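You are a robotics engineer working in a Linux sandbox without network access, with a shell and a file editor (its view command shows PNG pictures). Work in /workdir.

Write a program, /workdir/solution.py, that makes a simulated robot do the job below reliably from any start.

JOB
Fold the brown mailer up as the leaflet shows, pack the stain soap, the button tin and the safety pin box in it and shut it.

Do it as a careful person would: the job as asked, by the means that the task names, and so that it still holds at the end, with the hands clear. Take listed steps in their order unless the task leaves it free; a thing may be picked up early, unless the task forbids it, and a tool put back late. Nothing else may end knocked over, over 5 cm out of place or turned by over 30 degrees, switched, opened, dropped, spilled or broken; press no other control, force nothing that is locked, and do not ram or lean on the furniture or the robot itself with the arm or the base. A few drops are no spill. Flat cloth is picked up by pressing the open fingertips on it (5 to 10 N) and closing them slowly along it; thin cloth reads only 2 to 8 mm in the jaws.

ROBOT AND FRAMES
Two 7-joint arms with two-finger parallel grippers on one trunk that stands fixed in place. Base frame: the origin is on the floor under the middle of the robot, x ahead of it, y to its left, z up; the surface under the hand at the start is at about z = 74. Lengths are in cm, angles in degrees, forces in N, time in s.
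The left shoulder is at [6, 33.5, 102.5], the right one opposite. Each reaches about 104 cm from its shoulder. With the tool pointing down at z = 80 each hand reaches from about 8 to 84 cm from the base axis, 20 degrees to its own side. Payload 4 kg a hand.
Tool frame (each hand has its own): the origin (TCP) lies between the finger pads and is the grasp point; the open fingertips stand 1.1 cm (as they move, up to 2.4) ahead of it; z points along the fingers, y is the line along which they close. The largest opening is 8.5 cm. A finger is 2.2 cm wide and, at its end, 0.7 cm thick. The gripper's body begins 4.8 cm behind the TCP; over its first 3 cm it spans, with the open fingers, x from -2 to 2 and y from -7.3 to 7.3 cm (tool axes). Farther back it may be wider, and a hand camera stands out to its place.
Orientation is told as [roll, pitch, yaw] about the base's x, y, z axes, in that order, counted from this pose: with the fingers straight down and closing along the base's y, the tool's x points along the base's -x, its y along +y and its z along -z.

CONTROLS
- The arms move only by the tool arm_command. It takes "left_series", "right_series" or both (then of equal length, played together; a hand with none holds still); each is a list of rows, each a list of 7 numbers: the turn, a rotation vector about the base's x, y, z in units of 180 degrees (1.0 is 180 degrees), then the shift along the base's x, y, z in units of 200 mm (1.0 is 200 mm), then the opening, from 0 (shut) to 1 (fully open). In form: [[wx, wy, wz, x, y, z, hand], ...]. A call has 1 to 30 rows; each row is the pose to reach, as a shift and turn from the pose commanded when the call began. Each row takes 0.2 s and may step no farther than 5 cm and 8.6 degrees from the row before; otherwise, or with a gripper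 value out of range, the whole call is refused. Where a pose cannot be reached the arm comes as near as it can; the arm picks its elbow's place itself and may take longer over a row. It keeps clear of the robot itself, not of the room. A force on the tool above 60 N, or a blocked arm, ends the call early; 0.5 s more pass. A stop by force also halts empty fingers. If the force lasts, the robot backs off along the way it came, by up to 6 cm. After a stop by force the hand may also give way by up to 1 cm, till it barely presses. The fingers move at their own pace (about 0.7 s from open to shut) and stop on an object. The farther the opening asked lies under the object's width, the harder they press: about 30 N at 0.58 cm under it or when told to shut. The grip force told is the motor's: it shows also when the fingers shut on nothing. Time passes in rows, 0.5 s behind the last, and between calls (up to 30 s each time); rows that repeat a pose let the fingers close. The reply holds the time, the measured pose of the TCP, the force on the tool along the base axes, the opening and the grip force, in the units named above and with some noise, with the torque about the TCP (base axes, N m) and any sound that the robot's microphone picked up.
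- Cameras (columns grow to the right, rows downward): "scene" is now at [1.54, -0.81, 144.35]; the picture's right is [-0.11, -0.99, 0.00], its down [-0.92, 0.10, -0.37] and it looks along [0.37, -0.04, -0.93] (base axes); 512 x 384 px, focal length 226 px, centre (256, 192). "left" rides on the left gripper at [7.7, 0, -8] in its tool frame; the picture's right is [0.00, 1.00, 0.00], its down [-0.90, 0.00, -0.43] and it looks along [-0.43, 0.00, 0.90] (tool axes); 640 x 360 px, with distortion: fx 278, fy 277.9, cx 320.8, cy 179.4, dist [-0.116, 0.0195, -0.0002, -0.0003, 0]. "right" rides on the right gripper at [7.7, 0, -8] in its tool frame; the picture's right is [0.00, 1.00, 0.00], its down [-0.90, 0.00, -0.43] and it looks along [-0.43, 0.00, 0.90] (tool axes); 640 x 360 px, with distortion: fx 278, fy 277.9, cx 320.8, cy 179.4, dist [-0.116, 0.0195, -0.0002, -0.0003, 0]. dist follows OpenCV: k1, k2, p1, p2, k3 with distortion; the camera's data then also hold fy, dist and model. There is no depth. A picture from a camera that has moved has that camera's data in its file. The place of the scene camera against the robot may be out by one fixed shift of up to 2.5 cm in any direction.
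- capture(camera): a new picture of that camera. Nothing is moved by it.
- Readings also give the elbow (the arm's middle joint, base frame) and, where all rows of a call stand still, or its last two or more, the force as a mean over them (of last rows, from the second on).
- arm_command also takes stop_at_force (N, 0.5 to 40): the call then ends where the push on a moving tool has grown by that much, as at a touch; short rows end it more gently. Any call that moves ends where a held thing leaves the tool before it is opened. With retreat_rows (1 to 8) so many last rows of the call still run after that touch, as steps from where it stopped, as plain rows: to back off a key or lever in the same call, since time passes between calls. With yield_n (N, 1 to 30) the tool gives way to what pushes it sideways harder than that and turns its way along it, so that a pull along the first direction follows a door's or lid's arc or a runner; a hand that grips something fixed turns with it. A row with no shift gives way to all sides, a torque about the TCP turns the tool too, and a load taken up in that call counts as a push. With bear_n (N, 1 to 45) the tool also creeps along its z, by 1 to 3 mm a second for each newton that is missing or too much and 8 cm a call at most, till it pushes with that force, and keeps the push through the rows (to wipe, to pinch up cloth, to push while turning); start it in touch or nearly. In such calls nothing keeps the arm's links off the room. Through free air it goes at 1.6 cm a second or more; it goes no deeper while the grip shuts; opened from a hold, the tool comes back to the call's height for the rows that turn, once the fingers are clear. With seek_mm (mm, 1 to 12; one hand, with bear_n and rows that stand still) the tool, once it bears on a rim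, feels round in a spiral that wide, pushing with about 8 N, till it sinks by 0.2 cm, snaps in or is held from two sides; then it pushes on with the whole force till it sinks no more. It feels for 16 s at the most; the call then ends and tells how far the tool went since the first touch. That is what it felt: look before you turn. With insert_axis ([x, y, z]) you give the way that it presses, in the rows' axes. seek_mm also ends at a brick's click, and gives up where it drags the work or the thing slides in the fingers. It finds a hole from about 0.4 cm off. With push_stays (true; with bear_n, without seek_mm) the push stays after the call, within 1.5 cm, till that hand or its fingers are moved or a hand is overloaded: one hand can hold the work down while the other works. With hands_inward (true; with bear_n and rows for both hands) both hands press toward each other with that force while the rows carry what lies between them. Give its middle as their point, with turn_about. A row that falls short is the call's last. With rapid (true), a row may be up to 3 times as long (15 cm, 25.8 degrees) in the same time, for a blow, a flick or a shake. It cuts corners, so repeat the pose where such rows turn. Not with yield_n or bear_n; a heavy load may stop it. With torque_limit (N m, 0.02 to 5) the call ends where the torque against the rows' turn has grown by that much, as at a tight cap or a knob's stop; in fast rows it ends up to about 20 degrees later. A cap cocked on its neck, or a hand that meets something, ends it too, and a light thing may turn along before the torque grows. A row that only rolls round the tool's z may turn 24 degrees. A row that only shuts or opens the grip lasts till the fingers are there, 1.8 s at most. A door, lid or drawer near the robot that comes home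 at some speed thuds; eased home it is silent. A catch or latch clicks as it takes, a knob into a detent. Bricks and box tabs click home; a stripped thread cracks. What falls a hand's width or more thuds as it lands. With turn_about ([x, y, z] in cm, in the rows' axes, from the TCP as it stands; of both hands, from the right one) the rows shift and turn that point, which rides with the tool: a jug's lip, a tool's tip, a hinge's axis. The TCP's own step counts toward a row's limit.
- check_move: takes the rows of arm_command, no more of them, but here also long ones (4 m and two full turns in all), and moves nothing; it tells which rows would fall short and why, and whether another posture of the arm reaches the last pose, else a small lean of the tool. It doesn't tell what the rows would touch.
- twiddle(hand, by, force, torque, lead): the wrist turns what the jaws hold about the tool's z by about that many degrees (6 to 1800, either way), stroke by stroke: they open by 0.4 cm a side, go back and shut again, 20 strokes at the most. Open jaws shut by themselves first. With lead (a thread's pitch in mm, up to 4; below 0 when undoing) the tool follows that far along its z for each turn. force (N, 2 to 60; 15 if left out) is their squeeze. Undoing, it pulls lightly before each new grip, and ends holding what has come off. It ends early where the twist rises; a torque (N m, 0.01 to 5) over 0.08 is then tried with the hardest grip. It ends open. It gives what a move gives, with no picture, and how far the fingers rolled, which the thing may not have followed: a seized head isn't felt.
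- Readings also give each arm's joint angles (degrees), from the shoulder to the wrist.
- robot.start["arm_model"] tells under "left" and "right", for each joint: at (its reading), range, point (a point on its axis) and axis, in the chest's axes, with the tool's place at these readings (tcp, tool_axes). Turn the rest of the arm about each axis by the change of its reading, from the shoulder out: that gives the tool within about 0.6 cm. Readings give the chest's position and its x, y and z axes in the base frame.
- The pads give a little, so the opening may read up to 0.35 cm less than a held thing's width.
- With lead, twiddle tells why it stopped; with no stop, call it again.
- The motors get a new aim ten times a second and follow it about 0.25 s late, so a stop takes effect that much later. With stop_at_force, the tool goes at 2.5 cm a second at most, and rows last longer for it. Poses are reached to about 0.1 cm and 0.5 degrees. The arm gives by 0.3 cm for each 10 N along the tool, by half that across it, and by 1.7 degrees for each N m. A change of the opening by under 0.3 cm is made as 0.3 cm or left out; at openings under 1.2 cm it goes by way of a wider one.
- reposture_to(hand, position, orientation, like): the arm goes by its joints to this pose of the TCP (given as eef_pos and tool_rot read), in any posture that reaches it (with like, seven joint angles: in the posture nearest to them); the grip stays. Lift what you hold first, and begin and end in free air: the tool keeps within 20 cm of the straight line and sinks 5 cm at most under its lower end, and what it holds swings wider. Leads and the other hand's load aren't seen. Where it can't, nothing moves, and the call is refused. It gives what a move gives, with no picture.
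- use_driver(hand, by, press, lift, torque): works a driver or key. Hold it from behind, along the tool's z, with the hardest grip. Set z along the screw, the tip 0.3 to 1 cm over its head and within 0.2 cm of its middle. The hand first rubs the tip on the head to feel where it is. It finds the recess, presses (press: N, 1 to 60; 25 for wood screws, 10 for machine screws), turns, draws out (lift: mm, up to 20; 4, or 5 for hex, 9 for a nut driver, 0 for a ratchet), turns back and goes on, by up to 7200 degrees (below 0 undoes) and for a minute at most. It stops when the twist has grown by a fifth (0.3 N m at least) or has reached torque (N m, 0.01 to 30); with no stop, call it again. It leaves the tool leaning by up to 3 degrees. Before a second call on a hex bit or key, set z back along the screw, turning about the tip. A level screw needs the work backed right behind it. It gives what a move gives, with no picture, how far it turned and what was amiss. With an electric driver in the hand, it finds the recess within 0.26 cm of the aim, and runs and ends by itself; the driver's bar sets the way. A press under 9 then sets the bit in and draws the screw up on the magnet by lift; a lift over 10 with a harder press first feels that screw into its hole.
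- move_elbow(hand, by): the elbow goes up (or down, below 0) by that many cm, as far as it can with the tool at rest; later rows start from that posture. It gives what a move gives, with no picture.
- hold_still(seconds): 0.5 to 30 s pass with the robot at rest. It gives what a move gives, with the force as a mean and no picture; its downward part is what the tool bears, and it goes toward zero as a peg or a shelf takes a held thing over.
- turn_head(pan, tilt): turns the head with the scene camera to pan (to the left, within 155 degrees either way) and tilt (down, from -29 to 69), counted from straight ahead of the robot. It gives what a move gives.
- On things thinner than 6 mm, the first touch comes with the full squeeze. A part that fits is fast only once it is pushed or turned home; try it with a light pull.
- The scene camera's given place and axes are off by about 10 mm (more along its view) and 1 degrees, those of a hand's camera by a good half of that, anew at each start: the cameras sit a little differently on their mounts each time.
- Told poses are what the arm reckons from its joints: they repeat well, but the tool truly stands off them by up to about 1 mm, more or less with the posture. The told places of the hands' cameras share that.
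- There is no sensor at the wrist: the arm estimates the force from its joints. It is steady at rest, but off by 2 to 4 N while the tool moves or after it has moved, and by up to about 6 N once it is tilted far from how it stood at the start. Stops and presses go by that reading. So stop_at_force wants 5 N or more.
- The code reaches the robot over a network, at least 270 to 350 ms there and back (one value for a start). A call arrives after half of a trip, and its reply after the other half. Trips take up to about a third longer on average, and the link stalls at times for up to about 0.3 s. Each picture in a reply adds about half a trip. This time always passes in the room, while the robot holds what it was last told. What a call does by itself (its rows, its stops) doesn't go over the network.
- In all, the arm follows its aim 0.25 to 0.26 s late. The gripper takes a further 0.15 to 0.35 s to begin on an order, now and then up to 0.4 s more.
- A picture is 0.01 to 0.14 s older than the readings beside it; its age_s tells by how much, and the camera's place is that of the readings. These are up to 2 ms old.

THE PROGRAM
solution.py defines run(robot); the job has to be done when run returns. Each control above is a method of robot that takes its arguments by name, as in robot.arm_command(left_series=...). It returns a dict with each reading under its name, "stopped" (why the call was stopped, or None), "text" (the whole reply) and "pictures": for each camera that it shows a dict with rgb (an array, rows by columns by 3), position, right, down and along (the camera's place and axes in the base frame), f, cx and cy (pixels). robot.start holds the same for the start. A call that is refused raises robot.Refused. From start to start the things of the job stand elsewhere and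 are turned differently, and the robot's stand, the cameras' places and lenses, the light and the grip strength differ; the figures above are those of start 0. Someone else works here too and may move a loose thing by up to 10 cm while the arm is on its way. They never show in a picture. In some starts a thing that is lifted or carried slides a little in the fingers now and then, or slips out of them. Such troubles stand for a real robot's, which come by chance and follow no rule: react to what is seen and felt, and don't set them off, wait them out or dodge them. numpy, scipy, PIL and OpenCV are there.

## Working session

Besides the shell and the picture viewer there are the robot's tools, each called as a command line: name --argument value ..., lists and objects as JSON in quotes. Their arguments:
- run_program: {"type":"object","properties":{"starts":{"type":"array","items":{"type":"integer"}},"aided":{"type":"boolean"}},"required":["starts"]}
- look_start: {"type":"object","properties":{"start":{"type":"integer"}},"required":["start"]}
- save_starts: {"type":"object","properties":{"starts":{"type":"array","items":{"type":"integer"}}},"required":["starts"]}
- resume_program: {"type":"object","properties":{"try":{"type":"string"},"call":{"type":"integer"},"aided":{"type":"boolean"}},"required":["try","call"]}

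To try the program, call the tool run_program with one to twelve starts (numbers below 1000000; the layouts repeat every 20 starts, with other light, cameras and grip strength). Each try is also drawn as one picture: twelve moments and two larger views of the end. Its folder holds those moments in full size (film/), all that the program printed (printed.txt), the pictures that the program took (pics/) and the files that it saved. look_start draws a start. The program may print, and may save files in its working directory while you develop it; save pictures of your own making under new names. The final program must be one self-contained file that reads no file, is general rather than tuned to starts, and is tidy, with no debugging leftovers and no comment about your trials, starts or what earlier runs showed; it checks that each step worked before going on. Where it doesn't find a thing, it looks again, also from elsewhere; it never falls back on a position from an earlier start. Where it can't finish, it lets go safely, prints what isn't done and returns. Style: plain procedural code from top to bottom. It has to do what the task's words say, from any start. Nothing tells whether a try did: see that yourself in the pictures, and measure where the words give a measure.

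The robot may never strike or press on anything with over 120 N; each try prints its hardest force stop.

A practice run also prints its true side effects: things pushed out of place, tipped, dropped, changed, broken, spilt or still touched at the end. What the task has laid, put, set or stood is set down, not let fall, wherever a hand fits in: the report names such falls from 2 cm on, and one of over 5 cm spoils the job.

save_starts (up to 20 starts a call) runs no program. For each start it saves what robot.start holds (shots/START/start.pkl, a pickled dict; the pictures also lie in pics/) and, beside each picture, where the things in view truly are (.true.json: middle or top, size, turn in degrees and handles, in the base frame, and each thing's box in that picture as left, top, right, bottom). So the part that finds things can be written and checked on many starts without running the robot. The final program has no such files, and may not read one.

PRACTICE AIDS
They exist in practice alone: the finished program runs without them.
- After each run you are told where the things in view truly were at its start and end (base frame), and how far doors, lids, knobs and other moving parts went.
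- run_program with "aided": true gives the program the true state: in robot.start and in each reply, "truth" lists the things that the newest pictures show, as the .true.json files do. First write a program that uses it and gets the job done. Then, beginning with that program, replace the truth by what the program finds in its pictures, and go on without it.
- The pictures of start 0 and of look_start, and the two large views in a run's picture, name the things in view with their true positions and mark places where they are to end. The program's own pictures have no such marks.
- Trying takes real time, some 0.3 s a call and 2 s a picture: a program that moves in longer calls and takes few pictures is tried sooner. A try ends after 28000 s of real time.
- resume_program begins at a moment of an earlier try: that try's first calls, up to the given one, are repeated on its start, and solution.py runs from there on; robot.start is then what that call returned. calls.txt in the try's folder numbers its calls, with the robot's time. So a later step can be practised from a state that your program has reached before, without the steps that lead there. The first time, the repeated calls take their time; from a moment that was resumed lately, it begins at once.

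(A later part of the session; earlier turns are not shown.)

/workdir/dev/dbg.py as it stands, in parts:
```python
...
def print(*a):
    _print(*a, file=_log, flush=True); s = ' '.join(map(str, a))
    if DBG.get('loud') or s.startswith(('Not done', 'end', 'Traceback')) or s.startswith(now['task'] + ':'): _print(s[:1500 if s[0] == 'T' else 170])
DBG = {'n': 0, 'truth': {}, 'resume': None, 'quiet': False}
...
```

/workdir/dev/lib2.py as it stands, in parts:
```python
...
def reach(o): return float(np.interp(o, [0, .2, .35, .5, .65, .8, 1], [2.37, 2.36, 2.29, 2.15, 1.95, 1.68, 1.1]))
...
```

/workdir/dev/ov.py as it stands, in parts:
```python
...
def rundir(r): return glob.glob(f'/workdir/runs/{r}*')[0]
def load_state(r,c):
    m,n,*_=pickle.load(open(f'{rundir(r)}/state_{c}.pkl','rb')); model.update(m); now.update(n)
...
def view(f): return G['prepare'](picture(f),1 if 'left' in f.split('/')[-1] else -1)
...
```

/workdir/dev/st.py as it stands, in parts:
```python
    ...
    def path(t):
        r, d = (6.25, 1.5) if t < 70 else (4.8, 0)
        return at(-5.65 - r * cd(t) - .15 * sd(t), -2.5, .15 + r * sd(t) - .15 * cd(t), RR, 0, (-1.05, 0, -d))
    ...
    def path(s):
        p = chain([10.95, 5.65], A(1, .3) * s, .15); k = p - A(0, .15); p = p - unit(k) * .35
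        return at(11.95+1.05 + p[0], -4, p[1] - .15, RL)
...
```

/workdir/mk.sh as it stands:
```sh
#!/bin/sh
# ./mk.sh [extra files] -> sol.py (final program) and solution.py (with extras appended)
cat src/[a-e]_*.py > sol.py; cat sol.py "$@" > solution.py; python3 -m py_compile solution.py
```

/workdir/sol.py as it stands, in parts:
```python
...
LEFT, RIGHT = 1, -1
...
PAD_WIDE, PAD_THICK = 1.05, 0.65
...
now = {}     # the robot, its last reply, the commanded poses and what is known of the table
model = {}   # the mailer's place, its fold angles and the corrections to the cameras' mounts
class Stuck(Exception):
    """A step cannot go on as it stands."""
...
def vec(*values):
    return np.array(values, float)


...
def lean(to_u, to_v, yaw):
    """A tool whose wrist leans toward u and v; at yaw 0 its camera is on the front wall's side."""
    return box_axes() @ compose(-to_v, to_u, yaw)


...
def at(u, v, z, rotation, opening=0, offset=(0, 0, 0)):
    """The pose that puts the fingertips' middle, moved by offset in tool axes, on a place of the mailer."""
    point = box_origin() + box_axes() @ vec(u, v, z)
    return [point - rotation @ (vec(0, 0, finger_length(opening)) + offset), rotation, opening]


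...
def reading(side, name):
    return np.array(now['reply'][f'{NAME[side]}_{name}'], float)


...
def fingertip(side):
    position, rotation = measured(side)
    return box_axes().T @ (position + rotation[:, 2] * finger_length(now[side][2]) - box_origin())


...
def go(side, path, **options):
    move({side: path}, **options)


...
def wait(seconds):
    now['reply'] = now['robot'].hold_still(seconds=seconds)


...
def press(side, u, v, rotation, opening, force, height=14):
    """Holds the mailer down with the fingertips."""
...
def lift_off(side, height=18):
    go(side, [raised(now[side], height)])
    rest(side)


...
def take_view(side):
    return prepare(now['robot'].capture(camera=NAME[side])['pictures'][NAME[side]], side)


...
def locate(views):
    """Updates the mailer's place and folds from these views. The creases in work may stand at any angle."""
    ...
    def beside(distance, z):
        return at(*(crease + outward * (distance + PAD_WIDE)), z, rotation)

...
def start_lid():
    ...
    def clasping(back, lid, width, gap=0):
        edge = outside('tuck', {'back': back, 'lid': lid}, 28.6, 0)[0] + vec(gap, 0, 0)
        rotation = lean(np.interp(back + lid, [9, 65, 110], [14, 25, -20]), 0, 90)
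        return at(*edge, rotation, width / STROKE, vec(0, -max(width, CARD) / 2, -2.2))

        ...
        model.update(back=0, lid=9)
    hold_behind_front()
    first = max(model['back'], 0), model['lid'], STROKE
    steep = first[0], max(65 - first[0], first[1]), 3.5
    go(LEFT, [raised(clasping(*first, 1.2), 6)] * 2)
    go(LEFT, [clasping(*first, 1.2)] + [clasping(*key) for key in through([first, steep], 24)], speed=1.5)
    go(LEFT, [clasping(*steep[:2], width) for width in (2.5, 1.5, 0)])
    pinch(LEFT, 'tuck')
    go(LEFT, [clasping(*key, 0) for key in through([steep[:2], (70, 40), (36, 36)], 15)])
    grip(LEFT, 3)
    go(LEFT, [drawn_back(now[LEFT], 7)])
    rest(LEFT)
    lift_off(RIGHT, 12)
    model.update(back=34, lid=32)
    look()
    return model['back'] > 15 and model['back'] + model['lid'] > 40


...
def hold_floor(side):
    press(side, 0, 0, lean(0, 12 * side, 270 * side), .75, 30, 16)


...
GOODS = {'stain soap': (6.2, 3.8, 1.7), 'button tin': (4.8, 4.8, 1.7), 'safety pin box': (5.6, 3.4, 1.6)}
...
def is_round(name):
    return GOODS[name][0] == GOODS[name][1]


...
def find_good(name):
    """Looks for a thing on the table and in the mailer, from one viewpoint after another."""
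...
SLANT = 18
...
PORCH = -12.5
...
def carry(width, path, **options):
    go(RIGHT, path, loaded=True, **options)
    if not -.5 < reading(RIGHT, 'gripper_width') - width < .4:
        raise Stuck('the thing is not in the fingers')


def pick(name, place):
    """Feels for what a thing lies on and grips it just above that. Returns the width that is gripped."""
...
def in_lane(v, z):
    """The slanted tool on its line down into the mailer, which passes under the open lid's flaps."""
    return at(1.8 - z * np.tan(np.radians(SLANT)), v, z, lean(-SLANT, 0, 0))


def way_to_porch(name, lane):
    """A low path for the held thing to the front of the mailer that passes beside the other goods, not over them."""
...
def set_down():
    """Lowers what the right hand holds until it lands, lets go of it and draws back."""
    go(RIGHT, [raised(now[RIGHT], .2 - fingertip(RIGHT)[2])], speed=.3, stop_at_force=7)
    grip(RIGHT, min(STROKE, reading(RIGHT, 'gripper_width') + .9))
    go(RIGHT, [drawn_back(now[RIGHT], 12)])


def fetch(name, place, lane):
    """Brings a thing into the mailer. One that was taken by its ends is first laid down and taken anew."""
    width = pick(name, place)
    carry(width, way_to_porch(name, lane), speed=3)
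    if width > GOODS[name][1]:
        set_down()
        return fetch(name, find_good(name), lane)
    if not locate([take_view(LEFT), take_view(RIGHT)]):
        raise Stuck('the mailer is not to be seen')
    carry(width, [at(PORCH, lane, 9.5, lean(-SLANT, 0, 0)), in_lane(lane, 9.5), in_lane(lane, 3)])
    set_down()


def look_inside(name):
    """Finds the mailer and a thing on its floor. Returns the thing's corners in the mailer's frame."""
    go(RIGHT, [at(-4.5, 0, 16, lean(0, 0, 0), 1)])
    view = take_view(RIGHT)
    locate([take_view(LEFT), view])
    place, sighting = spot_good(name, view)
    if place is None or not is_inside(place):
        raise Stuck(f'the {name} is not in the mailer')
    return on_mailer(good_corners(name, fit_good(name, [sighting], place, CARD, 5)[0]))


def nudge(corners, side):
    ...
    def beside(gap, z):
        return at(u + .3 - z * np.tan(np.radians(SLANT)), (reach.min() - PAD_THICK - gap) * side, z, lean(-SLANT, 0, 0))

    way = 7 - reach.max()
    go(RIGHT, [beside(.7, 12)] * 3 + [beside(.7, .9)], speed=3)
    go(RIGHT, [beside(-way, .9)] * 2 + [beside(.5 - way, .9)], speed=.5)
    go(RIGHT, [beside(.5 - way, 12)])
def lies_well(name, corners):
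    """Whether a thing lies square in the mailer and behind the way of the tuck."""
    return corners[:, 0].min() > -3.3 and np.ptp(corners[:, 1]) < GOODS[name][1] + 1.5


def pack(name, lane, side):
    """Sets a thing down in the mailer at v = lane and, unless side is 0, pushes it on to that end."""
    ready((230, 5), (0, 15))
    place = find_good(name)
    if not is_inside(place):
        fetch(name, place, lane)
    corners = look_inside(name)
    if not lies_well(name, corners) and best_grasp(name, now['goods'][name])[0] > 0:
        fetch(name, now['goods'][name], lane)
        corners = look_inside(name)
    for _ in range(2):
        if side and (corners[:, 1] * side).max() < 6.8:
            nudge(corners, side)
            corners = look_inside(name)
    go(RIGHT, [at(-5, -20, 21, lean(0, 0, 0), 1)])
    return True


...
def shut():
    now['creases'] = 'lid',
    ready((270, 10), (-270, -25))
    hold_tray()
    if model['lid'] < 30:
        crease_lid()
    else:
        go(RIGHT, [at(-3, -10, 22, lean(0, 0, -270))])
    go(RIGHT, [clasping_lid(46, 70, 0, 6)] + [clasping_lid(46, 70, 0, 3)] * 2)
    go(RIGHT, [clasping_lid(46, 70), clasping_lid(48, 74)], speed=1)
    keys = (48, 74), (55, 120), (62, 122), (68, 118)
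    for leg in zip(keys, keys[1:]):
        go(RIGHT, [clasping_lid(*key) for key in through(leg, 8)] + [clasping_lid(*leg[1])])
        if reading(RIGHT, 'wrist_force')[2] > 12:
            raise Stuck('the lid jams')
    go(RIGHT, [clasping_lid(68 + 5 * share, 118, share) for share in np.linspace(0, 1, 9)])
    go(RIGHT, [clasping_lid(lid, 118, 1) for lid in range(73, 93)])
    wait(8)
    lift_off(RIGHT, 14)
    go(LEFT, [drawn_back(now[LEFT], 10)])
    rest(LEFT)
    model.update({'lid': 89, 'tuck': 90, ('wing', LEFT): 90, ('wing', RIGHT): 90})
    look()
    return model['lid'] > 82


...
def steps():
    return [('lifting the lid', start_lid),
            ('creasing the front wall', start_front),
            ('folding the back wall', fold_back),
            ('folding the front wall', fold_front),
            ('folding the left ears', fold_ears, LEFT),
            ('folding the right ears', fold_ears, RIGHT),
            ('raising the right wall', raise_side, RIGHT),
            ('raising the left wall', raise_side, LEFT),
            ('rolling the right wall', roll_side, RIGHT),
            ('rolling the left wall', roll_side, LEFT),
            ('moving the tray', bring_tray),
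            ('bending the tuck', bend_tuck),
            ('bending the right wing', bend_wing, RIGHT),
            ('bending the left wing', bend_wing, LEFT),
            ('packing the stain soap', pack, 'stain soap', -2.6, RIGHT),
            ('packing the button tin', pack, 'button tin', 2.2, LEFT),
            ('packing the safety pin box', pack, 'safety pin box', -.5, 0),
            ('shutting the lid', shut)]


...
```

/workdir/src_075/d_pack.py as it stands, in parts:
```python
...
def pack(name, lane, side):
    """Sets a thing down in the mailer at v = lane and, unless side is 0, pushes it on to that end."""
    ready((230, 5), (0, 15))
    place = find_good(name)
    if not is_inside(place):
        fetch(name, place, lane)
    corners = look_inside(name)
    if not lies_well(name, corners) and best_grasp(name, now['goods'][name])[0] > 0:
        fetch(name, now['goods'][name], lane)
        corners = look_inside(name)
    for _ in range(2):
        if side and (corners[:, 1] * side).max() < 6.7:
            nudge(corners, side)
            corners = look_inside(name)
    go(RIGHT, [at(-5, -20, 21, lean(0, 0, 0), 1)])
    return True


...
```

```bash
cd /workdir && python3 - <<'EOF'
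from dev.ed import *
fn(D,'faces','''
def faces(name):
    """What a patch in a picture may show, as the insets and depths of its rims: the top, with the sides, or the label."""
    if is_round(name):
        return [(0, 0)], [(0, 0), (0, .7)]
    return [(0, 0)], [(0, 0), (0, GOODS[name][2])], [(.32, 0)]
''')
EOF
./mk.sh; export OMP_NUM_THREADS=1; python3 dev/gt2.py 078_start20 078_start24 078_start31 078_start32 078_start34 | grep tin
cat > dev/t1.py <<'EOF'
import sys; sys.path.insert(0,'/workdir')
from dev.ov import *
load_state('078_start32',532); now['creases']=(); d=rundir('078_start32'); V=[view(d+'/pics/574_left.png'),view(d+'/pics/575_right.png')]
sp={'x':2,'y':2,'yaw':5,**{n:5 for n in G['PANELS'] if model[n]}}
for vs in (V,V[:1],V[1:]):
    s,sh=G['fit'](vs,sp); print(sh,s['x'],s['y'],s['yaw'],[ (len(m[2]),m[3]) for m in [G['match_outline'](v,s,3) for v in vs]])
EOF
python3 dev/t1.py
```

```text
078_start24 495 button tin d38 [ 1.54 -1.61 -0.61] 0.14 ([(0, 0), (0, 0.7)],)
078_start31 506 button tin d38 [ 1.72 -1.91 -0.58] 0.14 ([(0, 0), (0, 0.7)],)
078_start32 544 button tin d50 [ 1.5  -1.44 -0.33] 0.17 ([(0, 0), (0, 0.7)],)
('button tin', np.False_) 33 [ 0.02  0.09 -0.1   0.    0.06] [0.54 0.58 0.27 0.   0.09]
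('button tin', np.True_) 10 [ 0.01  0.07 -0.05  0.    0.05] [0.07 0.22 0.08 0.   0.06]
0.7449664429530202 42.75400390515759 9.912244722492106 0.45352783230005045 [(100, np.int64(11)), (8, np.int64(17))]
0.835820895522388 42.78810469734891 9.980521370830035 0.597003901426405 [(115, np.int64(13))]
0.2222222222222222 42.077621164429594 10.258828524849088 5.807158198529521 [(6, np.int64(16))]
```

```bash
cd /workdir && for s in 32 34 24 20 31; do echo == $s; sed -n '/shutting the lid/,$p' runs/078_start$s/log.txt | head -20 | tail -12 | cut -c1-150; done
```

```text
== 32
    622 l[-2.16  9.88  6.31]F[-3  3 14] r[-2.35 -0.02 14.26]F[ 1 -1  0] 
    623 l[-2.16  9.88  6.31]F[-2  2 14] r[-2.27 -0.02 11.45]F[1 0 2] 
    624 l[-2.15  9.87  6.3 ]F[-2  2 14] r[-1.86 -0.02 10.28]F[-1 -1  2] 
    625 r[-1.9  -0.01  9.1 ]F[ 0 -2  1] 
    626 r[-1.94 -0.01  9.03]F[ 1 -4  2] 
    627 r[-2.28  0.01  8.06]F[ 2 -2  4] 
    628 r[-3.43  0.03  8.24]F[ 1 -1  5] 
    629 r[-3.79  0.01  6.39]F[0 0 5] 
    631 r[-3.83 -0.02 20.33]F[-1 -1  0] 
    632 r[  0.13 -21.92  20.22]F[0 0 0] 
    633 l[-2.17 13.34 15.68]F[-4  2  0] 
    634 l[ 0.11 21.98 20.35]F[-2  1  1] 
== 34
    605 l[-2.13  9.87  6.48]F[-3 -1 18] r[-2.27 -0.02 14.27]F[ 1 -1  0] 
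    606 l[-2.12  9.86  6.47]F[-2 -1 18] r[-2.31  0.04 11.55]F[0 0 1] 
    607 l[-2.12  9.85  6.47]F[-2 -1 18] r[-1.84  0.05 10.29]F[-2  1  2] 
    608 l[-2.11  9.86  6.46]F[-2 -1 18] r[-1.94  0.04  9.06]F[2 0 2] 
    609 l[-2.11  9.86  6.46]F[-2 -1 17] r[-2.35  0.03  8.18]F[0 0 3] 
    610 l[-2.11  9.86  6.45]F[-2 -1 17] r[-3.39  0.05  8.35]F[4 0 2] 
    611 l[-2.11  9.86  6.45]F[-2 -1 17] r[-3.84  0.06  6.48]F[ 1 -2  4] 
    613 l[-2.09  9.86  6.45]F[-2 -1 17] r[-3.87  0.03 20.2 ]F[0 1 0] 
    614 l[-2.1   9.85  6.45]F[-2 -2 17] r[  0.06 -21.99  20.22]F[ 0 -1 -1] 
    615 l[-2.28 13.27 15.27]F[-1 -2  1] 
    616 l[ 0.04 21.98 19.96]F[-1 -1  0] 
  [618] 43.1 10.8 1.6 err 0.09 -0.17 0.6 sh0.95 L=90(84) | L84 T90 lw90 rt81
== 24
    550 l[-2.01  9.9   6.45]F[-2  2 16] r[-2.32  0.01 14.26]F[-2  0  0] 
    551 l[-2.    9.9   6.45]F[-2  2 15] r[-2.3  -0.05 11.44]F[ 0  1 -1] 
    552 l[-2.01  9.9   6.45]F[-2  2 16] r[-1.87 -0.02 10.27]F[-4  0  2] 
    553 l[-2.    9.9   6.45]F[-2  2 16] r[-1.93  0.02  8.93]F[2 1 0] 
    554 l[-2.    9.9   6.45]F[-2  2 16] r[-2.36  0.01  8.14]F[-1  0  0] 
    555 l[-2.    9.9   6.45]F[-2  2 16] r[-3.58 -0.02  8.16]F[1 1 1] 
    556 l[-2.    9.89  6.45]F[-2  2 15] r[-3.82  0.    6.4 ]F[ 0 -1  1] 
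    558 l[-2.    9.88  6.45]F[-2  2 15] r[-3.85 -0.04 20.38]F[-2  1 -2] 
    559 l[-2.    9.88  6.44]F[-2  2 16] r[ -0.05 -22.05  20.23]F[ 1  1 -1] 
    560 l[-2.25 13.24 15.27]F[-1 -1  0] 
    561 l[ 0.05 22.03 19.88]F[0 1 0] 
  [563] 39.6 9.7 0.1 err 0.03 0.26 0.1 sh0.98 L=91(84) rw=89 | L84 T90 lbe82 lo89 lt82 lw90 rbe87 ro88 rt81 rw90
== 20
    550 l[-2.07  9.88  6.49]F[-3  1 17] r[-2.27 -0.   14.17]F[0 0 0] 
    551 l[-2.1   9.9   6.51]F[-3  1 17] r[-2.23 -0.03 11.5 ]F[1 0 1] 
    552 l[-2.1  9.9  6.5]F[-3  1 17] r[-1.95  0.02 10.23]F[-1 -2  2] 
    553 l[-2.09  9.9   6.49]F[-3  1 16] r[-2.06 -0.01  8.93]F[ 0 -1  3] 
    554 l[-2.09  9.9   6.49]F[-3  1 16] r[-2.44  0.02  8.03]F[-1  1  2] 
    555 l[-2.1   9.9   6.48]F[-3  1 16] r[-3.49  0.02  8.33]F[ 1 -1  2] 
    556 l[-2.1   9.91  6.48]F[-3  1 16] r[-3.16  0.04  7.2 ]F[ 6 -3 15] 
    558 l[-2.1   9.89  6.48]F[-3  2 16] r[-3.89  0.04 20.29]F[ 0 -1  0] 
    559 l[-2.1   9.89  6.48]F[-3  2 16] r[ -0.02 -22.04  20.23]F[1 0 0] 
    560 l[-2.27 12.2  12.27]F[-1  0 -1] 
    561 l[-2.28 13.26 15.33]F[-1 -1 -1] 
    562 l[ 0.02 21.96 19.93]F[ 0 -2 -1] 
== 31
    562 l[-2.13  9.84  6.47]F[ 0  0 14] r[-2.25  0.03 11.52]F[2 0 0] 
    563 r[-1.82  0.04 10.36]F[2 3 3] 
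    564 r[-1.82  0.04  9.92]F[1 2 6] 
    565 r[-2.1   0.03  8.91]F[1 1 2] 
    566 r[-2.42  0.    8.04]F[1 0 4] 
    567 r[-3.55  0.05  8.22]F[-2  0  4] 
    568 r[-3.22  0.07  7.16]F[ 6 -1 15] 
    570 r[-3.88  0.04 20.27]F[-1  1  2] 
    571 r[ -0.05 -22.01  20.15]F[-1 -1  1] 
    572 l[-2.14 13.3  15.86]F[ 2 -1 -1] 
    573 l[ 0.18 22.02 20.49]F[ 1  0 -1] 
  [575] 42.4 8.9 -2.5 err 0.18 -0.30 -0.5 sh0.97 rw=89 | L77 T90 lbe82 lo87 lt83 lw90 ro95 rt82 rw90
```

```bash
cd /workdir && python3 - <<'EOF'
from dev.ed import *
sub(D,"reading(RIGHT, 'gripper_width') + .9))","reading(RIGHT, 'gripper_width') + .7))")
fn(D,'fetch','''
def fetch(name, place, u, v):
    """Brings a thing into the mailer. One that was taken by its ends is first laid down and taken anew."""
    slanted = lean(-SLANT, 0, 0)
    width = pick(name, place)
    carry(width, way_to_porch(name, v), speed=3)
    if width > GOODS[name][1]:
        set_down()
        return fetch(name, find_good(name), u, v)
    if not locate([take_view(LEFT)]):
        raise Stuck('the mailer is not to be seen')
    carry(width, [at(PORCH, v, 9.5, slanted), in_lane(v, 9.5), at(min(u, .8), v, 3, slanted), at(u, v, 3, slanted)])
    set_down()
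''')
sub(D,"at(-4.5, 0, 16, lean(0, 0, 0), 1)","at(-3.5, 0, 16, lean(0, 0, 0), 1)")
sub(D,'''(reach.min() - PAD_THICK - gap) * side, z, lean(-SLANT, 0, 0))

    way = 7 - reach.max()
    go(RIGHT, [beside(.7, 12)] * 3 + [beside(.7, .9)], speed=3)
''','''(reach.min() - 1.25 - gap) * side, z, lean(-SLANT, 0, 0))

    way = 7.3 - reach.max()
    go(RIGHT, [beside(.3, 12)] * 3 + [beside(.3, .9)], speed=3)
''')
sub(D,"corners[:, 0].min() > -3.3","corners[:, 0].min() > -4.7")
sub(D,'''def pack(name, lane, side):
    """Sets a thing down in the mailer at v = lane and, unless side is 0, pushes it on to that end."""''','''def pack(name, u, v, side):
    """Sets a thing down in the mailer and, unless side is 0, pushes it on toward that end."""''')
sub(D,"fetch(name, place, lane)\n    corners","fetch(name, place, u, v)\n    corners")
sub(D,"fetch(name, now['goods'][name], lane)","fetch(name, now['goods'][name], u, v)")
sub(D,"(corners[:, 1] * side).max() < 6.8","(corners[:, 1] * side).max() < 6.7")
sub(D,'''    wait(8)
    lift_off(RIGHT, 14)
''','''    wait(8)
    down = fingertip(RIGHT)[2] < 6.8
    lift_off(RIGHT, 14)
''')
sub(D,"return model['lid'] > 82","return down and model['lid'] > 74")
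sub(E,"'stain soap', -2.6, RIGHT","'stain soap', .8, -2.6, RIGHT")
sub(E,"'button tin', 2.2, LEFT","'button tin', 1.5, 2.2, LEFT")
sub(E,"'safety pin box', -.5, 0","'safety pin box', -1.2, .3, 0")
EOF
./mk.sh; export OMP_NUM_THREADS=1; time python3 dev/mock.py 'lid|creas|back|rais|roll|pack' 2>&1 | cut -c1-200
```

```text
rows (3224, 323)
lifting the lid        armhand 0.5 #18 x15 Ltip[ 4 0 20 ] q[ 23 8 -31 120 26 46 20 ]
lifting the lid        Rq6lo 1.8 #0 x1 tip[ 0 -12 -0 ] q[ 29 40 -25 127 43 6 -25 ]
lifting the lid        Lq6lo 1.5 #11 x1 tip[-5 12 -0 ] q[-24 37 -24 143 -20 4 87 ]
lifting the lid        Lq4 1.2 #11 x1 tip[-5 12 -0 ] q[-24 37 -24 143 -20 4 87 ]
lifting the lid        Lswing 0.6 #16 x1 [ 18 10 34 114 -7 58 140 ]->[-43 13 -38 112 9 58 121 ]
lifting the lid        Larmbackwall 1.2 #19 x2 tip[22 0 7 ] q[ 9 53 -15 68 6 78 68 ]
creasing the front wal Larmbackwall 0.4 #19 x19 tip[19 0 1 ] q[ 5 62 -24 68 12 78 -27 ]
creasing the front wal Lcard -1.1 #0 x20 body-lid tip[8 0 2 ] q[ 15 58 -12 78 -4 79 -22 ]
folding the back wall  Larmbackwall 0.4 #19 x19 tip[18 0 1 ] q[ 5 62 -25 68 12 80 -27 ]
folding the back wall  Lcard -0.6 #0 x20 wrist-tuck tip[6 0 5 ] q[ 15 50 -13 88 -4 72 -24 ]
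raising the right wall hands 1.8 #0 x20 R to box tip[ 0 -7 9 ] q[ -9 57 -56 117 19 0 50 ]
raising the right wall Rq6lo -1.0 #6 x17 tip[ 0 -19 1 ] q[ -8 68 -50 113 22 -3 57 ]
raising the right wall Rboard 1.5 #8 x2 tip[ 0 -24 0 ] q[ 29 47 -18 97 21 40 32 ]
raising the left wall  hands 1.8 #0 x20 L to box tip[0 7 9 ] q[-38 42 -21 120 -43 48 148 ]
raising the left wall  Lswing -7.8 #19 x20 [-64 44 -94 111 45 78 47 ]->[ 8 10 20 113 -4 58 103 ]
raising the le SWING   Lexcursion 1.9 #19 x1 [-5 4 -1 3 -5 9]
rolling the right wall Rq6lo 0.6 #19 x10 tip[ 0 -16 6 ] q[-21 59 -56 124 50 2 119 ]
rolling the right wall Rcard 0.6 #0 x20 knuckle-('inner', -1) tip[ 0 -8 2 ] q[ 24 52 -39 92 38 44 103 ]
rolling the left wall  Lq4 -0.1 #19 x5 tip[-0 7 3 ] q[ 34 38 50 145 -99 48 98 ]
rolling the left wall  Lcard 0.6 #0 x20 knuckle-('inner', 1) tip[-0 7 4 ] q[ 24 39 47 143 -94 55 100 ]
rolling the left wall  Lswing -12.1 #19 x20 [-56 19 -60 111 19 61 -13 ]->[ 49 20 75 114 -22 62 36 ]
packing the stain soap Rswing 1.6 #0 x19 [ -14 61 -102 100 59 96 89 ]->[ 5 22 -36 100 14 62 135 ]
packing the stain soap over -0.3 #14 x2 
packing the stain soap Lswing 1.7 #19 x1 [ 40 11 45 114 -9 58 -40 ]->[-17 11 -21 112 5 58 -57 ]
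packing the button tin over 0.8 #7 x3 
shutting the lid       Rcard 0.6 #0 x20 knuckle-tuck tip[-2 1 12 ] q[ 72 37 42 100 -55 51 -92 ]
real	3m1.042s
user	5m32.716s
sys	0m0.152s
```

```bash
cd /workdir && python3 - <<'EOF'
from dev.ed import *
sub(C,"28.6, 0)[0] + vec(gap, 0, 0)","28.6, 2)[0] + vec(gap, 0, 0)")
sub(C,"(70, 40), (36, 36)","(65, 38), (36, 36)")
sub(C,"press(side, 0, 0, lean(0, 12 * side, 270 * side), .75, 30, 16)","press(side, 0, .7 * side, lean(0, 12 * side, 270 * side), .75, 30, 16)")
sub(C,"model.update(back=34, lid=32)","model.update(back=32, lid=32)")
EOF
./mk.sh; export OMP_NUM_THREADS=1; TO='raising the left' K='hand|upper|arms' TH=3 python3 dev/mock.py 'lid|creas|rais' 0 6 18 19 2>&1 | cut -c1-200
cat > dev/x.py <<'EOF'
DBG.update(vs={'lifting the lid': 2, 'creasing the front wall': 1, 'folding the front wall': 0, 'raising the right wall': 2, 'rolling the right wall': 1, 'packing the stain soap': 0, 'shutting the lid': 1})
EOF
./mk.sh dev/dbg.py dev/x.py
```

```text
rows (1797, 150)
lifting the lid        Larmshelf 2.7 #19 x1 tip[14 10 22 ] q[ 7 23 -2 90 -1 78 25 ]
creasing the front wal Larmshelf 2.2 #19 x3 tip[20 8 26 ] q[ -6 25 -26 83 11 75 -21 ]
raising the right wall hands 2.5 #0 x4 R to box tip[ 0 -7 9 ] q[ -9 57 -56 117 19 0 50 ]
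raising the right wall Rarmshelf 3.0 #19 x1 tip[ 0 -22 19 ] q[ 5 31 -51 96 26 66 27 ]
raising the left wall  hands 2.5 #0 x4 L to box tip[0 7 9 ] q[-38 42 -21 120 -43 48 148 ]
raising the left wall  Larmshelf 2.8 #19 x2 tip[ 0 23 3 ] q[ 1 30 15 126 -17 26 118 ]
```

run_program --starts '[21,23,25,26,27,28,37,38,39,30]' --aided true

```text
start 21: the program ran to its end; ended at 1231 s after 511 calls; force stops 0; side effects: none; picture: runs/079_start21/film.png
truly, at the start (base frame, cm): brown mailer middle [36.4, 20.8, 74.1], turned -105.0 degrees; stain soap middle [42.1, -16.6, 75.7], turned -78.0 degrees; brown mailer inside top [36.8, 20.7, 74.3], turned -105.0 degrees; button tin middle [33.2, -17.9, 75.7], turned -82.0 degrees; safety pin box middle [50.6, -15.5, 75.7], turned -87.0 degrees; goods board middle [42.1, -16.6, 74.4], turned -82.0 degrees; brown mailer left back ear middle [47.8, 29.6, 74.1], turned to 0.0 degrees (shut 90.0, open 0.0); brown mailer back wall middle [44.9, 18.5, 74.1], turned to -0.0 degrees (shut 90.0, open 0.0); brown mailer left lid wing middle [56.0, 26.3, 74.1], turned to 0.0 degrees (shut 90.0, open 0.0); brown mailer lid middle [53.2, 16.2, 74.1], turned to -0.0 degrees (shut 90.0, open 0.0); brown mailer left outer wall middle [39.7, 32.8, 74.1], turned to -0.0 degrees (shut 90.0, open 0.0); brown mailer left wall top middle [40.6, 36.2, 74.1], turned to 0.0 degrees (shut 90.0, open 0.0); brown mailer left inner wall middle [41.5, 39.5, 74.1], turned to 0.0 degrees (shut 90.0, open 0.0); brown mailer right lid wing middle [50.5, 6.0, 74.1], turned to 0.0 degrees (shut 90.0, open 0.0); brown mailer tuck flap middle [61.2, 14.0, 74.1], turned to -0.0 degrees (shut 90.0, open 0.0); brown mailer right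 back ear middle [41.7, 7.4, 74.1], turned to 0.0 degrees (shut 90.0, open 0.0)
truly, at the end (base frame, cm): brown mailer right wall top middle [42.9, 0.8, 80.5], turned to 84.8 degrees (shut 90.0, open 0.0); brown mailer left wall top middle [43.1, 18.8, 80.4], turned to 91.0 degrees (shut 90.0, open 0.0); goods board middle [42.1, -16.6, 74.4], turned -82.0 degrees; brown mailer right outer wall middle [42.9, 0.4, 77.3], turned to 89.6 degrees (shut 90.0, open 0.0); brown mailer right lid wing middle [43.0, 1.6, 77.9], turned to 89.1 degrees (shut 90.0, open 0.0); brown mailer right inner wall middle [42.9, 1.2, 77.4], turned to 94.6 degrees (shut 90.0, open 0.0); brown mailer left outer wall middle [43.1, 19.1, 77.3], turned to 89.6 degrees (shut 90.0, open 0.0); brown mailer left lid wing middle [43.2, 18.0, 77.9], turned to 90.3 degrees (shut 90.0, open 0.0); brown mailer left inner wall middle [43.1, 18.4, 77.3], turned to 88.3 degrees (shut 90.0, open 0.0); brown mailer lid middle [43.0, 9.8, 80.2], turned to 91.3 degrees (shut 90.0, open 0.0); brown mailer back wall middle [48.6, 9.7, 77.3], turned to 91.1 degrees (shut 90.0, open 0.0); brown mailer front wall middle [37.3, 9.9, 77.3], turned to 89.3 degrees (shut 90.0, open 0.0); mailer leaflet middle [67.5, 59.0, 88.3], turned -90.0 degrees
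truly, parts that move: brown mailer left back ear turns from 90 (shut) to 0 (open) degrees: 0 at the start, -2 to 146.3 on the way, 89.5 at the end; brown mailer back wall turns from 90 (shut) to 0 (open) degrees: -0 at the start, -0 to 135.5 on the way, 91.1 at the end; brown mailer left lid wing turns from 90 (shut) to 0 (open) degrees: 0 at the start, 0 to 153.4 on the way, 90.3 at the end; brown mailer lid turns from 90 (shut) to 0 (open) degrees: -0 at the start, -36.9 to 91.3 on the way, 91.3 at the end; brown mailer left outer wall turns from 90 (shut) to 0 (open) degrees: -0 at the start, -0.1 to 90.4 on the way, 89.6 at the end; brown mailer left wall top turns from 90 (shut) to 0 (open) degrees: 0 at the start, 0 to 99.4 on the way, 91 at the end; brown mailer left inner wall turns from 90 (shut) to 0 (open) degrees: 0 at the start, -0.1 to 99.2 on the way, 88.3 at the end; brown mailer right lid wing turns from 90 (shut) to 0 (open) degrees: 0 at the start, -29.7 to 147.9 on the way, 89.1 at the end
end @511 t=1229

start 23: the program ran to its end; ended at 1274 s after 526 calls; force stops 0; side effects: none; picture: runs/079_start23/film.png
truly, at the start (base frame, cm): brown mailer middle [34.6, 15.7, 74.1], turned -92.0 degrees; stain soap middle [51.9, -18.0, 75.7], turned 92.0 degrees; brown mailer inside top [35.0, 15.7, 74.3], turned -92.0 degrees; button tin middle [60.9, -18.4, 75.7], turned 88.0 degrees; safety pin box middle [43.4, -17.7, 75.7], turned 83.0 degrees; goods board middle [51.9, -18.0, 74.4], turned 88.0 degrees; brown mailer left lid wing middle [52.4, 25.6, 74.1], turned to 0.0 degrees (shut 90.0, open 0.0); brown mailer left back ear middle [43.6, 26.9, 74.1], turned to 0.0 degrees (shut 90.0, open 0.0); brown mailer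 lid middle [52.0, 15.1, 74.1], turned to -0.0 degrees (shut 90.0, open 0.0); brown mailer back wall middle [43.4, 15.4, 74.1], turned to -0.0 degrees (shut 90.0, open 0.0); brown mailer left outer wall middle [35.0, 28.2, 74.1], turned to -0.0 degrees (shut 90.0, open 0.0); brown mailer tuck flap middle [60.3, 14.8, 74.1], turned to -0.0 degrees (shut 90.0, open 0.0); brown mailer left wall top middle [35.1, 31.7, 74.1], turned to 0.0 degrees (shut 90.0, open 0.0); brown mailer left inner wall middle [35.3, 35.1, 74.1], turned to 0.0 degrees (shut 90.0, open 0.0); brown mailer right lid wing middle [51.7, 4.6, 74.1], turned to 0.0 degrees (shut 90.0, open 0.0); brown mailer right back ear middle [42.8, 3.9, 74.1], turned to 0.0 degrees (shut 90.0, open 0.0)
truly, at the end (base frame, cm): brown mailer right wall top middle [44.2, 0.9, 80.5], turned to 87.1 degrees (shut 90.0, open 0.0); brown mailer left wall top middle [42.8, 18.9, 80.5], turned to 89.1 degrees (shut 90.0, open 0.0); brown mailer right outer wall middle [44.3, 0.6, 77.3], turned to 89.6 degrees (shut 90.0, open 0.0); brown mailer left outer wall middle [42.7, 19.2, 77.3], turned to 89.6 degrees (shut 90.0, open 0.0); brown mailer right lid wing middle [44.3, 1.7, 77.9], turned to 89.0 degrees (shut 90.0, open 0.0); brown mailer left lid wing middle [43.0, 18.1, 77.9], turned to 89.0 degrees (shut 90.0, open 0.0); brown mailer right inner wall middle [44.2, 1.3, 77.4], turned to 92.3 degrees (shut 90.0, open 0.0); goods board middle [51.9, -18.0, 74.4], turned 88.0 degrees; brown mailer lid middle [43.6, 9.9, 80.3], turned to 91.5 degrees (shut 90.0, open 0.0); brown mailer back wall middle [49.1, 10.4, 77.3], turned to 90.6 degrees (shut 90.0, open 0.0); brown mailer tuck flap middle [38.2, 9.5, 77.3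], turned to 88.1 degrees (shut 90.0, open 0.0); brown mailer front wall middle [37.9, 9.4, 77.3], turned to 89.8 degrees (shut 90.0, open 0.0); mailer leaflet middle [67.5, 54.0, 88.3], turned -90.0 degrees; orange t-shirt middle [42.1, 67.6, 77.7], its own corners (two of the hem, then the upper outer ends) [[42.5, 59.7, 74.6], [41.7, 66.9, 74.6], [51.9, 72.5, 74.6], [34.4, 62.1, 74.6]], the middle of its top edge [44.4, 76.0, 75.0], 20% lying open; dryer basket middle [43.0, 67.3, 78.5], turned 0.0 degrees
truly, parts that move: brown mailer left lid wing turns from 90 (shut) to 0 (open) degrees: 0 at the start, 0 to 149.6 on the way, 89 at the end; brown mailer left back ear turns from 90 (shut) to 0 (open) degrees: 0 at the start, -3.2 to 145.5 on the way, 89.5 at the end; brown mailer lid turns from 90 (shut) to 0 (open) degrees: -0 at the start, -37 to 91.5 on the way, 91.5 at the end; brown mailer back wall turns from 90 (shut) to 0 (open) degrees: -0 at the start, -0 to 136.2 on the way, 90.6 at the end; brown mailer left outer wall turns from 90 (shut) to 0 (open) degrees: -0 at the start, -0.1 to 90.4 on the way, 89.6 at the end; brown mailer tuck flap turns from 90 (shut) to 0 (open) degrees: -0 at the start, -0 to 142.1 on the way, 88.1 at the end; brown mailer left wall top turns from 90 (shut) to 0 (open) degrees: 0 at the start, 0 to 99.4 on the way, 89.1 at the end; brown mailer left inner wall turns from 90 (shut) to 0 (open) degrees: 0 at the start, 0 to 107.5 on the way, 90.3 at the end
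end @526 t=1273

start 25: the program ran to its end; ended at 1293 s after 521 calls; force stops 0; side effects: none; picture: runs/079_start25/film.png
truly, at the start (base frame, cm): brown mailer middle [37.0, 12.6, 74.1], turned -113.0 degrees; stain soap middle [47.7, -18.2, 75.7], turned -99.0 degrees; brown mailer inside top [37.4, 12.4, 74.3], turned -113.0 degrees; button tin middle [38.9, -16.2, 75.7], turned -103.0 degrees; safety pin box middle [56.0, -20.1, 75.7], turned -108.0 degrees; brown mailer left back ear middle [49.5, 19.8, 74.1], turned to 0.0 degrees (shut 90.0, open 0.0); brown mailer left lid wing middle [57.2, 15.5, 74.1], turned to 0.0 degrees (shut 90.0, open 0.0); brown mailer back wall middle [45.2, 9.2, 74.1], turned to -0.0 degrees (shut 90.0, open 0.0); brown mailer lid middle [53.1, 5.8, 74.1], turned to -0.0 degrees (shut 90.0, open 0.0); brown mailer left outer wall middle [41.9, 24.1, 74.1], turned to -0.0 degrees (shut 90.0, open 0.0); brown mailer left wall top middle [43.2, 27.3, 74.1], turned to 0.0 degrees (shut 90.0, open 0.0); brown mailer left inner wall middle [44.5, 30.5, 74.1], turned to 0.0 degrees (shut 90.0, open 0.0); goods board middle [47.7, -18.2, 74.4], turned -103.0 degrees; brown mailer tuck flap middle [60.8, 2.6, 74.1], turned to -0.0 degrees (shut 90.0, open 0.0); brown mailer left front ear middle [33.5, 26.5, 74.1], turned to -0.0 degrees (shut 90.0, open 0.0); brown mailer right lid wing middle [49.1, -3.9, 74.1], turned to 0.0 degrees (shut 90.0, open 0.0)
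truly, at the end (base frame, cm): brown mailer left wall top middle [42.9, 18.4, 80.5], turned to 89.3 degrees (shut 90.0, open 0.0); brown mailer right wall top middle [42.4, 0.3, 80.5], turned to 84.0 degrees (shut 90.0, open 0.0); brown mailer left outer wall middle [42.9, 18.7, 77.3], turned to 89.6 degrees (shut 90.0, open 0.0); brown mailer left lid wing middle [43.0, 17.5, 77.9], turned to 90.6 degrees (shut 90.0, open 0.0); brown mailer right outer wall middle [42.4, 0.0, 77.3], turned to 89.6 degrees (shut 90.0, open 0.0); brown mailer left inner wall middle [42.9, 18.0, 77.4], turned to 90.0 degrees (shut 90.0, open 0.0); brown mailer right lid wing middle [42.5, 1.1, 77.9], turned to 89.1 degrees (shut 90.0, open 0.0); goods board middle [47.7, -18.2, 74.4], turned -103.0 degrees; brown mailer right inner wall middle [42.4, 0.7, 77.4], turned to 95.3 degrees (shut 90.0, open 0.0); brown mailer lid middle [42.7, 9.3, 80.3], turned to 91.0 degrees (shut 90.0, open 0.0); brown mailer back wall middle [48.3, 9.2, 77.3], turned to 91.1 degrees (shut 90.0, open 0.0); brown mailer tuck flap middle [37.3, 9.5, 77.3], turned to 88.6 degrees (shut 90.0, open 0.0); brown mailer front wall middle [37.0, 9.5, 77.3], turned to 89.3 degrees (shut 90.0, open 0.0); mailer leaflet middle [67.5, 55.3, 88.3], turned -90.0 degrees; orange t-shirt middle [42.1, 67.6, 77.7], its own corners (two of the hem, then the upper outer ends) [[42.5, 59.7, 74.6], [41.7, 66.9, 74.6], [51.9, 72.5, 74.6], [34.4, 62.1, 74.6]], the middle of its top edge [44.4, 76.0, 75.0], 20% lying open; dryer basket middle [43.0, 67.3, 78.5], turned 0.0 degrees
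truly, parts that move: brown mailer left back ear turns from 90 (shut) to 0 (open) degrees: 0 at the start, -4 to 146.1 on the way, 89.5 at the end; brown mailer left lid wing turns from 90 (shut) to 0 (open) degrees: 0 at the start, 0 to 152.6 on the way, 90.6 at the end; brown mailer back wall turns from 90 (shut) to 0 (open) degrees: -0 at the start, -0 to 136.7 on the way, 91.1 at the end; brown mailer lid turns from 90 (shut) to 0 (open) degrees: -0 at the start, -37.9 to 91 on the way, 91 at the end; brown mailer left outer wall turns from 90 (shut) to 0 (open) degrees: -0 at the start, -0.1 to 90.4 on the way, 89.6 at the end; brown mailer left wall top turns from 90 (shut) to 0 (open) degrees: 0 at the start, 0 to 99.1 on the way, 89.3 at the end; brown mailer left inner wall turns from 90 (shut) to 0 (open) degrees: 0 at the start, 0 to 107.1 on the way, 90 at the end; brown mailer tuck flap turns from 90 (shut) to 0 (open) degrees: -0 at the start, -0 to 141.5 on the way, 88.6 at the end
end @521 t=1292

start 26: the program ran to its end; ended at 1299 s after 531 calls; force stops 0; side effects: none; picture: runs/079_start26/film.png
truly, at the start (base frame, cm): brown mailer middle [44.3, 23.7, 74.2], turned -120.0 degrees; stain soap middle [42.0, -6.6, 75.8], turned 100.0 degrees; brown mailer inside top [44.6, 23.5, 74.3], turned -120.0 degrees; button tin middle [50.9, -5.6, 75.8], turned 96.0 degrees; safety pin box middle [33.5, -7.5, 75.8], turned 91.0 degrees; brown mailer back wall middle [51.9, 19.3, 74.2], turned to -0.0 degrees (shut 90.0, open 0.0); brown mailer left outer wall middle [50.5, 34.5, 74.2], turned to -0.0 degrees (shut 90.0, open 0.0); brown mailer left back ear middle [57.5, 29.3, 74.2], turned to -0.0 degrees (shut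 90.0, open 0.0); brown mailer front wall middle [36.7, 28.1, 74.2], turned to 0.0 degrees (shut 90.0, open 0.0); brown mailer left wall top middle [52.3, 37.5, 74.2], turned to 0.0 degrees (shut 90.0, open 0.0); brown mailer left front ear middle [42.5, 38.0, 74.2], turned to -0.0 degrees (shut 90.0, open 0.0); brown mailer left inner wall middle [54.0, 40.5, 74.2], turned to 0.0 degrees (shut 90.0, open 0.0); goods board middle [42.0, -6.6, 74.5], turned 96.0 degrees; brown mailer lid middle [59.4, 14.9, 74.2], turned to -0.0 degrees (shut 90.0, open 0.0); brown mailer right outer wall middle [38.0, 12.9, 74.2], turned to 0.0 degrees (shut 90.0, open 0.0); brown mailer right back ear middle [46.0, 9.4, 74.2], turned to -0.0 degrees (shut 90.0, open 0.0)
truly, at the end (base frame, cm): brown mailer right wall top middle [42.7, 7.6, 80.5], turned to 85.6 degrees (shut 90.0, open 0.0); brown mailer left wall top middle [42.5, 25.6, 80.5], turned to 90.0 degrees (shut 90.0, open 0.0); goods board middle [41.9, -6.4, 74.4], turned 97.0 degrees; brown mailer right outer wall middle [42.7, 7.2, 77.3], turned to 89.6 degrees (shut 90.0, open 0.0); brown mailer right lid wing middle [42.8, 8.4, 77.9], turned to 89.1 degrees (shut 90.0, open 0.0); brown mailer left outer wall middle [42.5, 25.9, 77.3], turned to 89.6 degrees (shut 90.0, open 0.0); brown mailer left lid wing middle [42.6, 24.7, 77.9], turned to 91.3 degrees (shut 90.0, open 0.0); brown mailer left inner wall middle [42.5, 25.2, 77.4], turned to 89.4 degrees (shut 90.0, open 0.0); brown mailer lid middle [42.6, 16.6, 80.2], turned to 91.1 degrees (shut 90.0, open 0.0); brown mailer back wall middle [48.2, 16.7, 77.3], turned to 91.2 degrees (shut 90.0, open 0.0); brown mailer front wall middle [36.9, 16.5, 77.3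], turned to 89.2 degrees (shut 90.0, open 0.0); mailer leaflet middle [67.5, 64.0, 88.3], turned -90.0 degrees; orange t-shirt middle [42.1, 77.6, 77.7], its own corners (two of the hem, then the upper outer ends) [[42.5, 69.7, 74.6], [41.7, 76.9, 74.6], [51.9, 82.5, 74.6], [34.4, 72.1, 74.6]], the middle of its top edge [44.4, 86.0, 75.0], 20% lying open; dryer basket middle [43.0, 77.3, 78.5], turned 0.0 degrees
truly, parts that move: brown mailer back wall turns from 90 (shut) to 0 (open) degrees: -0 at the start, -0 to 135.7 on the way, 91.2 at the end; brown mailer left outer wall turns from 90 (shut) to 0 (open) degrees: -0 at the start, -0.1 to 90.4 on the way, 89.6 at the end; brown mailer left back ear turns from 90 (shut) to 0 (open) degrees: -0 at the start, -2.4 to 145 on the way, 89.5 at the end; brown mailer front wall turns from 90 (shut) to 0 (open) degrees: 0 at the start, 0 to 136.2 on the way, 89.2 at the end; brown mailer left wall top turns from 90 (shut) to 0 (open) degrees: 0 at the start, 0 to 99.3 on the way, 90 at the end; brown mailer left front ear turns from 90 (shut) to 0 (open) degrees: -0 at the start, -3.3 to 149 on the way, 89.5 at the end; brown mailer left inner wall turns from 90 (shut) to 0 (open) degrees: 0 at the start, -0.1 to 109.6 on the way, 89.4 at the end; brown mailer lid turns from 90 (shut) to 0 (open) degrees: -0 at the start, -36.6 to 91.2 on the way, 91.1 at the end
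end @531 t=1298

start 27: the program ran to its end; ended at 1253 s after 494 calls; force stops 0; side effects: none; picture: runs/079_start27/film.png
truly, at the start (base frame, cm): brown mailer middle [38.9, 4.3, 74.1], turned -113.0 degrees; stain soap middle [40.6, -32.3, 75.7], turned 13.0 degrees; brown mailer inside top [39.2, 4.1, 74.3], turned -113.0 degrees; button tin middle [42.0, -41.2, 75.7], turned 9.0 degrees; safety pin box middle [39.3, -23.9, 75.7], turned 4.0 degrees; brown mailer lid middle [55.0, -2.4, 74.1], turned to -0.0 degrees (shut 90.0, open 0.0); brown mailer back wall middle [47.0, 0.9, 74.1], turned to -0.0 degrees (shut 90.0, open 0.0); goods board middle [40.6, -32.3, 74.4], turned 9.0 degrees; brown mailer tuck flap middle [62.6, -5.6, 74.1], turned to -0.0 degrees (shut 90.0, open 0.0); brown mailer left lid wing middle [59.0, 7.3, 74.1], turned to 0.0 degrees (shut 90.0, open 0.0); brown mailer right lid wing middle [51.0, -12.2, 74.1], turned to 0.0 degrees (shut 90.0, open 0.0); brown mailer left back ear middle [51.3, 11.5, 74.1], turned to 0.0 degrees (shut 90.0, open 0.0); brown mailer right back ear middle [42.4, -9.7, 74.1], turned to 0.0 degrees (shut 90.0, open 0.0); brown mailer left outer wall middle [43.6, 15.8, 74.1], turned to -0.0 degrees (shut 90.0, open 0.0); brown mailer right outer wall middle [34.1, -7.3, 74.1], turned to -0.0 degrees (shut 90.0, open 0.0); brown mailer left wall top middle [45.0, 19.0, 74.1], turned to 0.0 degrees (shut 90.0, open 0.0)
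truly, at the end (base frame, cm): brown mailer left wall top middle [43.1, 17.8, 80.5], turned to 87.6 degrees (shut 90.0, open 0.0); brown mailer right wall top middle [43.7, -0.2, 80.5], turned to 87.7 degrees (shut 90.0, open 0.0); brown mailer left outer wall middle [43.1, 18.2, 77.3], turned to 89.6 degrees (shut 90.0, open 0.0); brown mailer right outer wall middle [43.8, -0.5, 77.3], turned to 89.6 degrees (shut 90.0, open 0.0); brown mailer left lid wing middle [43.2, 17.1, 77.9], turned to 89.0 degrees (shut 90.0, open 0.0); brown mailer right lid wing middle [43.8, 0.6, 77.9], turned to 89.0 degrees (shut 90.0, open 0.0); brown mailer left inner wall middle [43.2, 17.4, 77.4], turned to 91.7 degrees (shut 90.0, open 0.0); brown mailer lid middle [43.5, 8.8, 80.3], turned to 90.8 degrees (shut 90.0, open 0.0); goods board middle [40.6, -32.3, 74.4], turned 9.0 degrees; brown mailer back wall middle [49.0, 9.0, 77.3], turned to 91.1 degrees (shut 90.0, open 0.0); brown mailer tuck flap middle [38.1, 8.6, 77.3], turned to 88.8 degrees (shut 90.0, open 0.0); brown mailer front wall middle [37.8, 8.6, 77.3], turned to 89.2 degrees (shut 90.0, open 0.0); mailer leaflet middle [67.5, 44.0, 88.3], turned -90.0 degrees; orange t-shirt middle [42.1, 57.6, 77.7], its own corners (two of the hem, then the upper outer ends) [[42.5, 49.7, 74.6], [41.7, 56.9, 74.6], [51.9, 62.5, 74.6], [34.4, 52.1, 74.6]], the middle of its top edge [44.4, 66.0, 75.0], 20% lying open; dryer basket middle [43.0, 57.3, 78.5], turned 0.0 degrees
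truly, parts that move: brown mailer lid turns from 90 (shut) to 0 (open) degrees: -0 at the start, -36.4 to 90.9 on the way, 90.8 at the end; brown mailer back wall turns from 90 (shut) to 0 (open) degrees: -0 at the start, -0 to 135 on the way, 91.1 at the end; brown mailer tuck flap turns from 90 (shut) to 0 (open) degrees: -0 at the start, -0 to 141.3 on the way, 88.8 at the end; brown mailer left lid wing turns from 90 (shut) to 0 (open) degrees: 0 at the start, 0 to 148.1 on the way, 89 at the end; brown mailer right lid wing turns from 90 (shut) to 0 (open) degrees: 0 at the start, -33 to 147.5 on the way, 89 at the end; brown mailer left back ear turns from 90 (shut) to 0 (open) degrees: 0 at the start, -1.4 to 146 on the way, 89.5 at the end; brown mailer right back ear turns from 90 (shut) to 0 (open) degrees: 0 at the start, -1.4 to 144.6 on the way, 89.5 at the end; brown mailer left outer wall turns from 90 (shut) to 0 (open) degrees: -0 at the start, -0.1 to 90.4 on the way, 89.6 at the end
end @494 t=1251

start 28: the program ran to its end; ended at 1271 s after 500 calls; force stops 0; side effects: none; picture: runs/079_start28/film.png
truly, at the start (base frame, cm): brown mailer middle [34.5, 20.9, 74.1], turned -91.0 degrees; stain soap middle [46.8, -16.3, 75.7], turned 23.0 degrees; brown mailer inside top [34.9, 20.8, 74.3], turned -91.0 degrees; button tin middle [49.7, -24.8, 75.7], turned 19.0 degrees; safety pin box middle [44.0, -8.2, 75.7], turned 14.0 degrees; goods board middle [46.8, -16.3, 74.4], turned 19.0 degrees; brown mailer lid middle [51.9, 20.6, 74.1], turned to -0.0 degrees (shut 90.0, open 0.0); brown mailer back wall middle [43.3, 20.7, 74.1], turned to -0.0 degrees (shut 90.0, open 0.0); brown mailer tuck flap middle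 [60.2, 20.4, 74.1], turned to -0.0 degrees (shut 90.0, open 0.0); brown mailer left lid wing middle [52.1, 31.1, 74.1], turned to 0.0 degrees (shut 90.0, open 0.0); brown mailer right lid wing middle [51.8, 10.0, 74.1], turned to 0.0 degrees (shut 90.0, open 0.0); brown mailer left back ear middle [43.3, 32.2, 74.1], turned to 0.0 degrees (shut 90.0, open 0.0); brown mailer right back ear middle [42.9, 9.2, 74.1], turned to 0.0 degrees (shut 90.0, open 0.0); brown mailer right inner wall middle [34.2, 1.4, 74.1], turned to 0.0 degrees (shut 90.0, open 0.0); brown mailer right wall top middle [34.2, 4.9, 74.1], turned to 0.0 degrees (shut 90.0, open 0.0); brown mailer left outer wall middle [34.7, 33.4, 74.1], turned to -0.0 degrees (shut 90.0, open 0.0)
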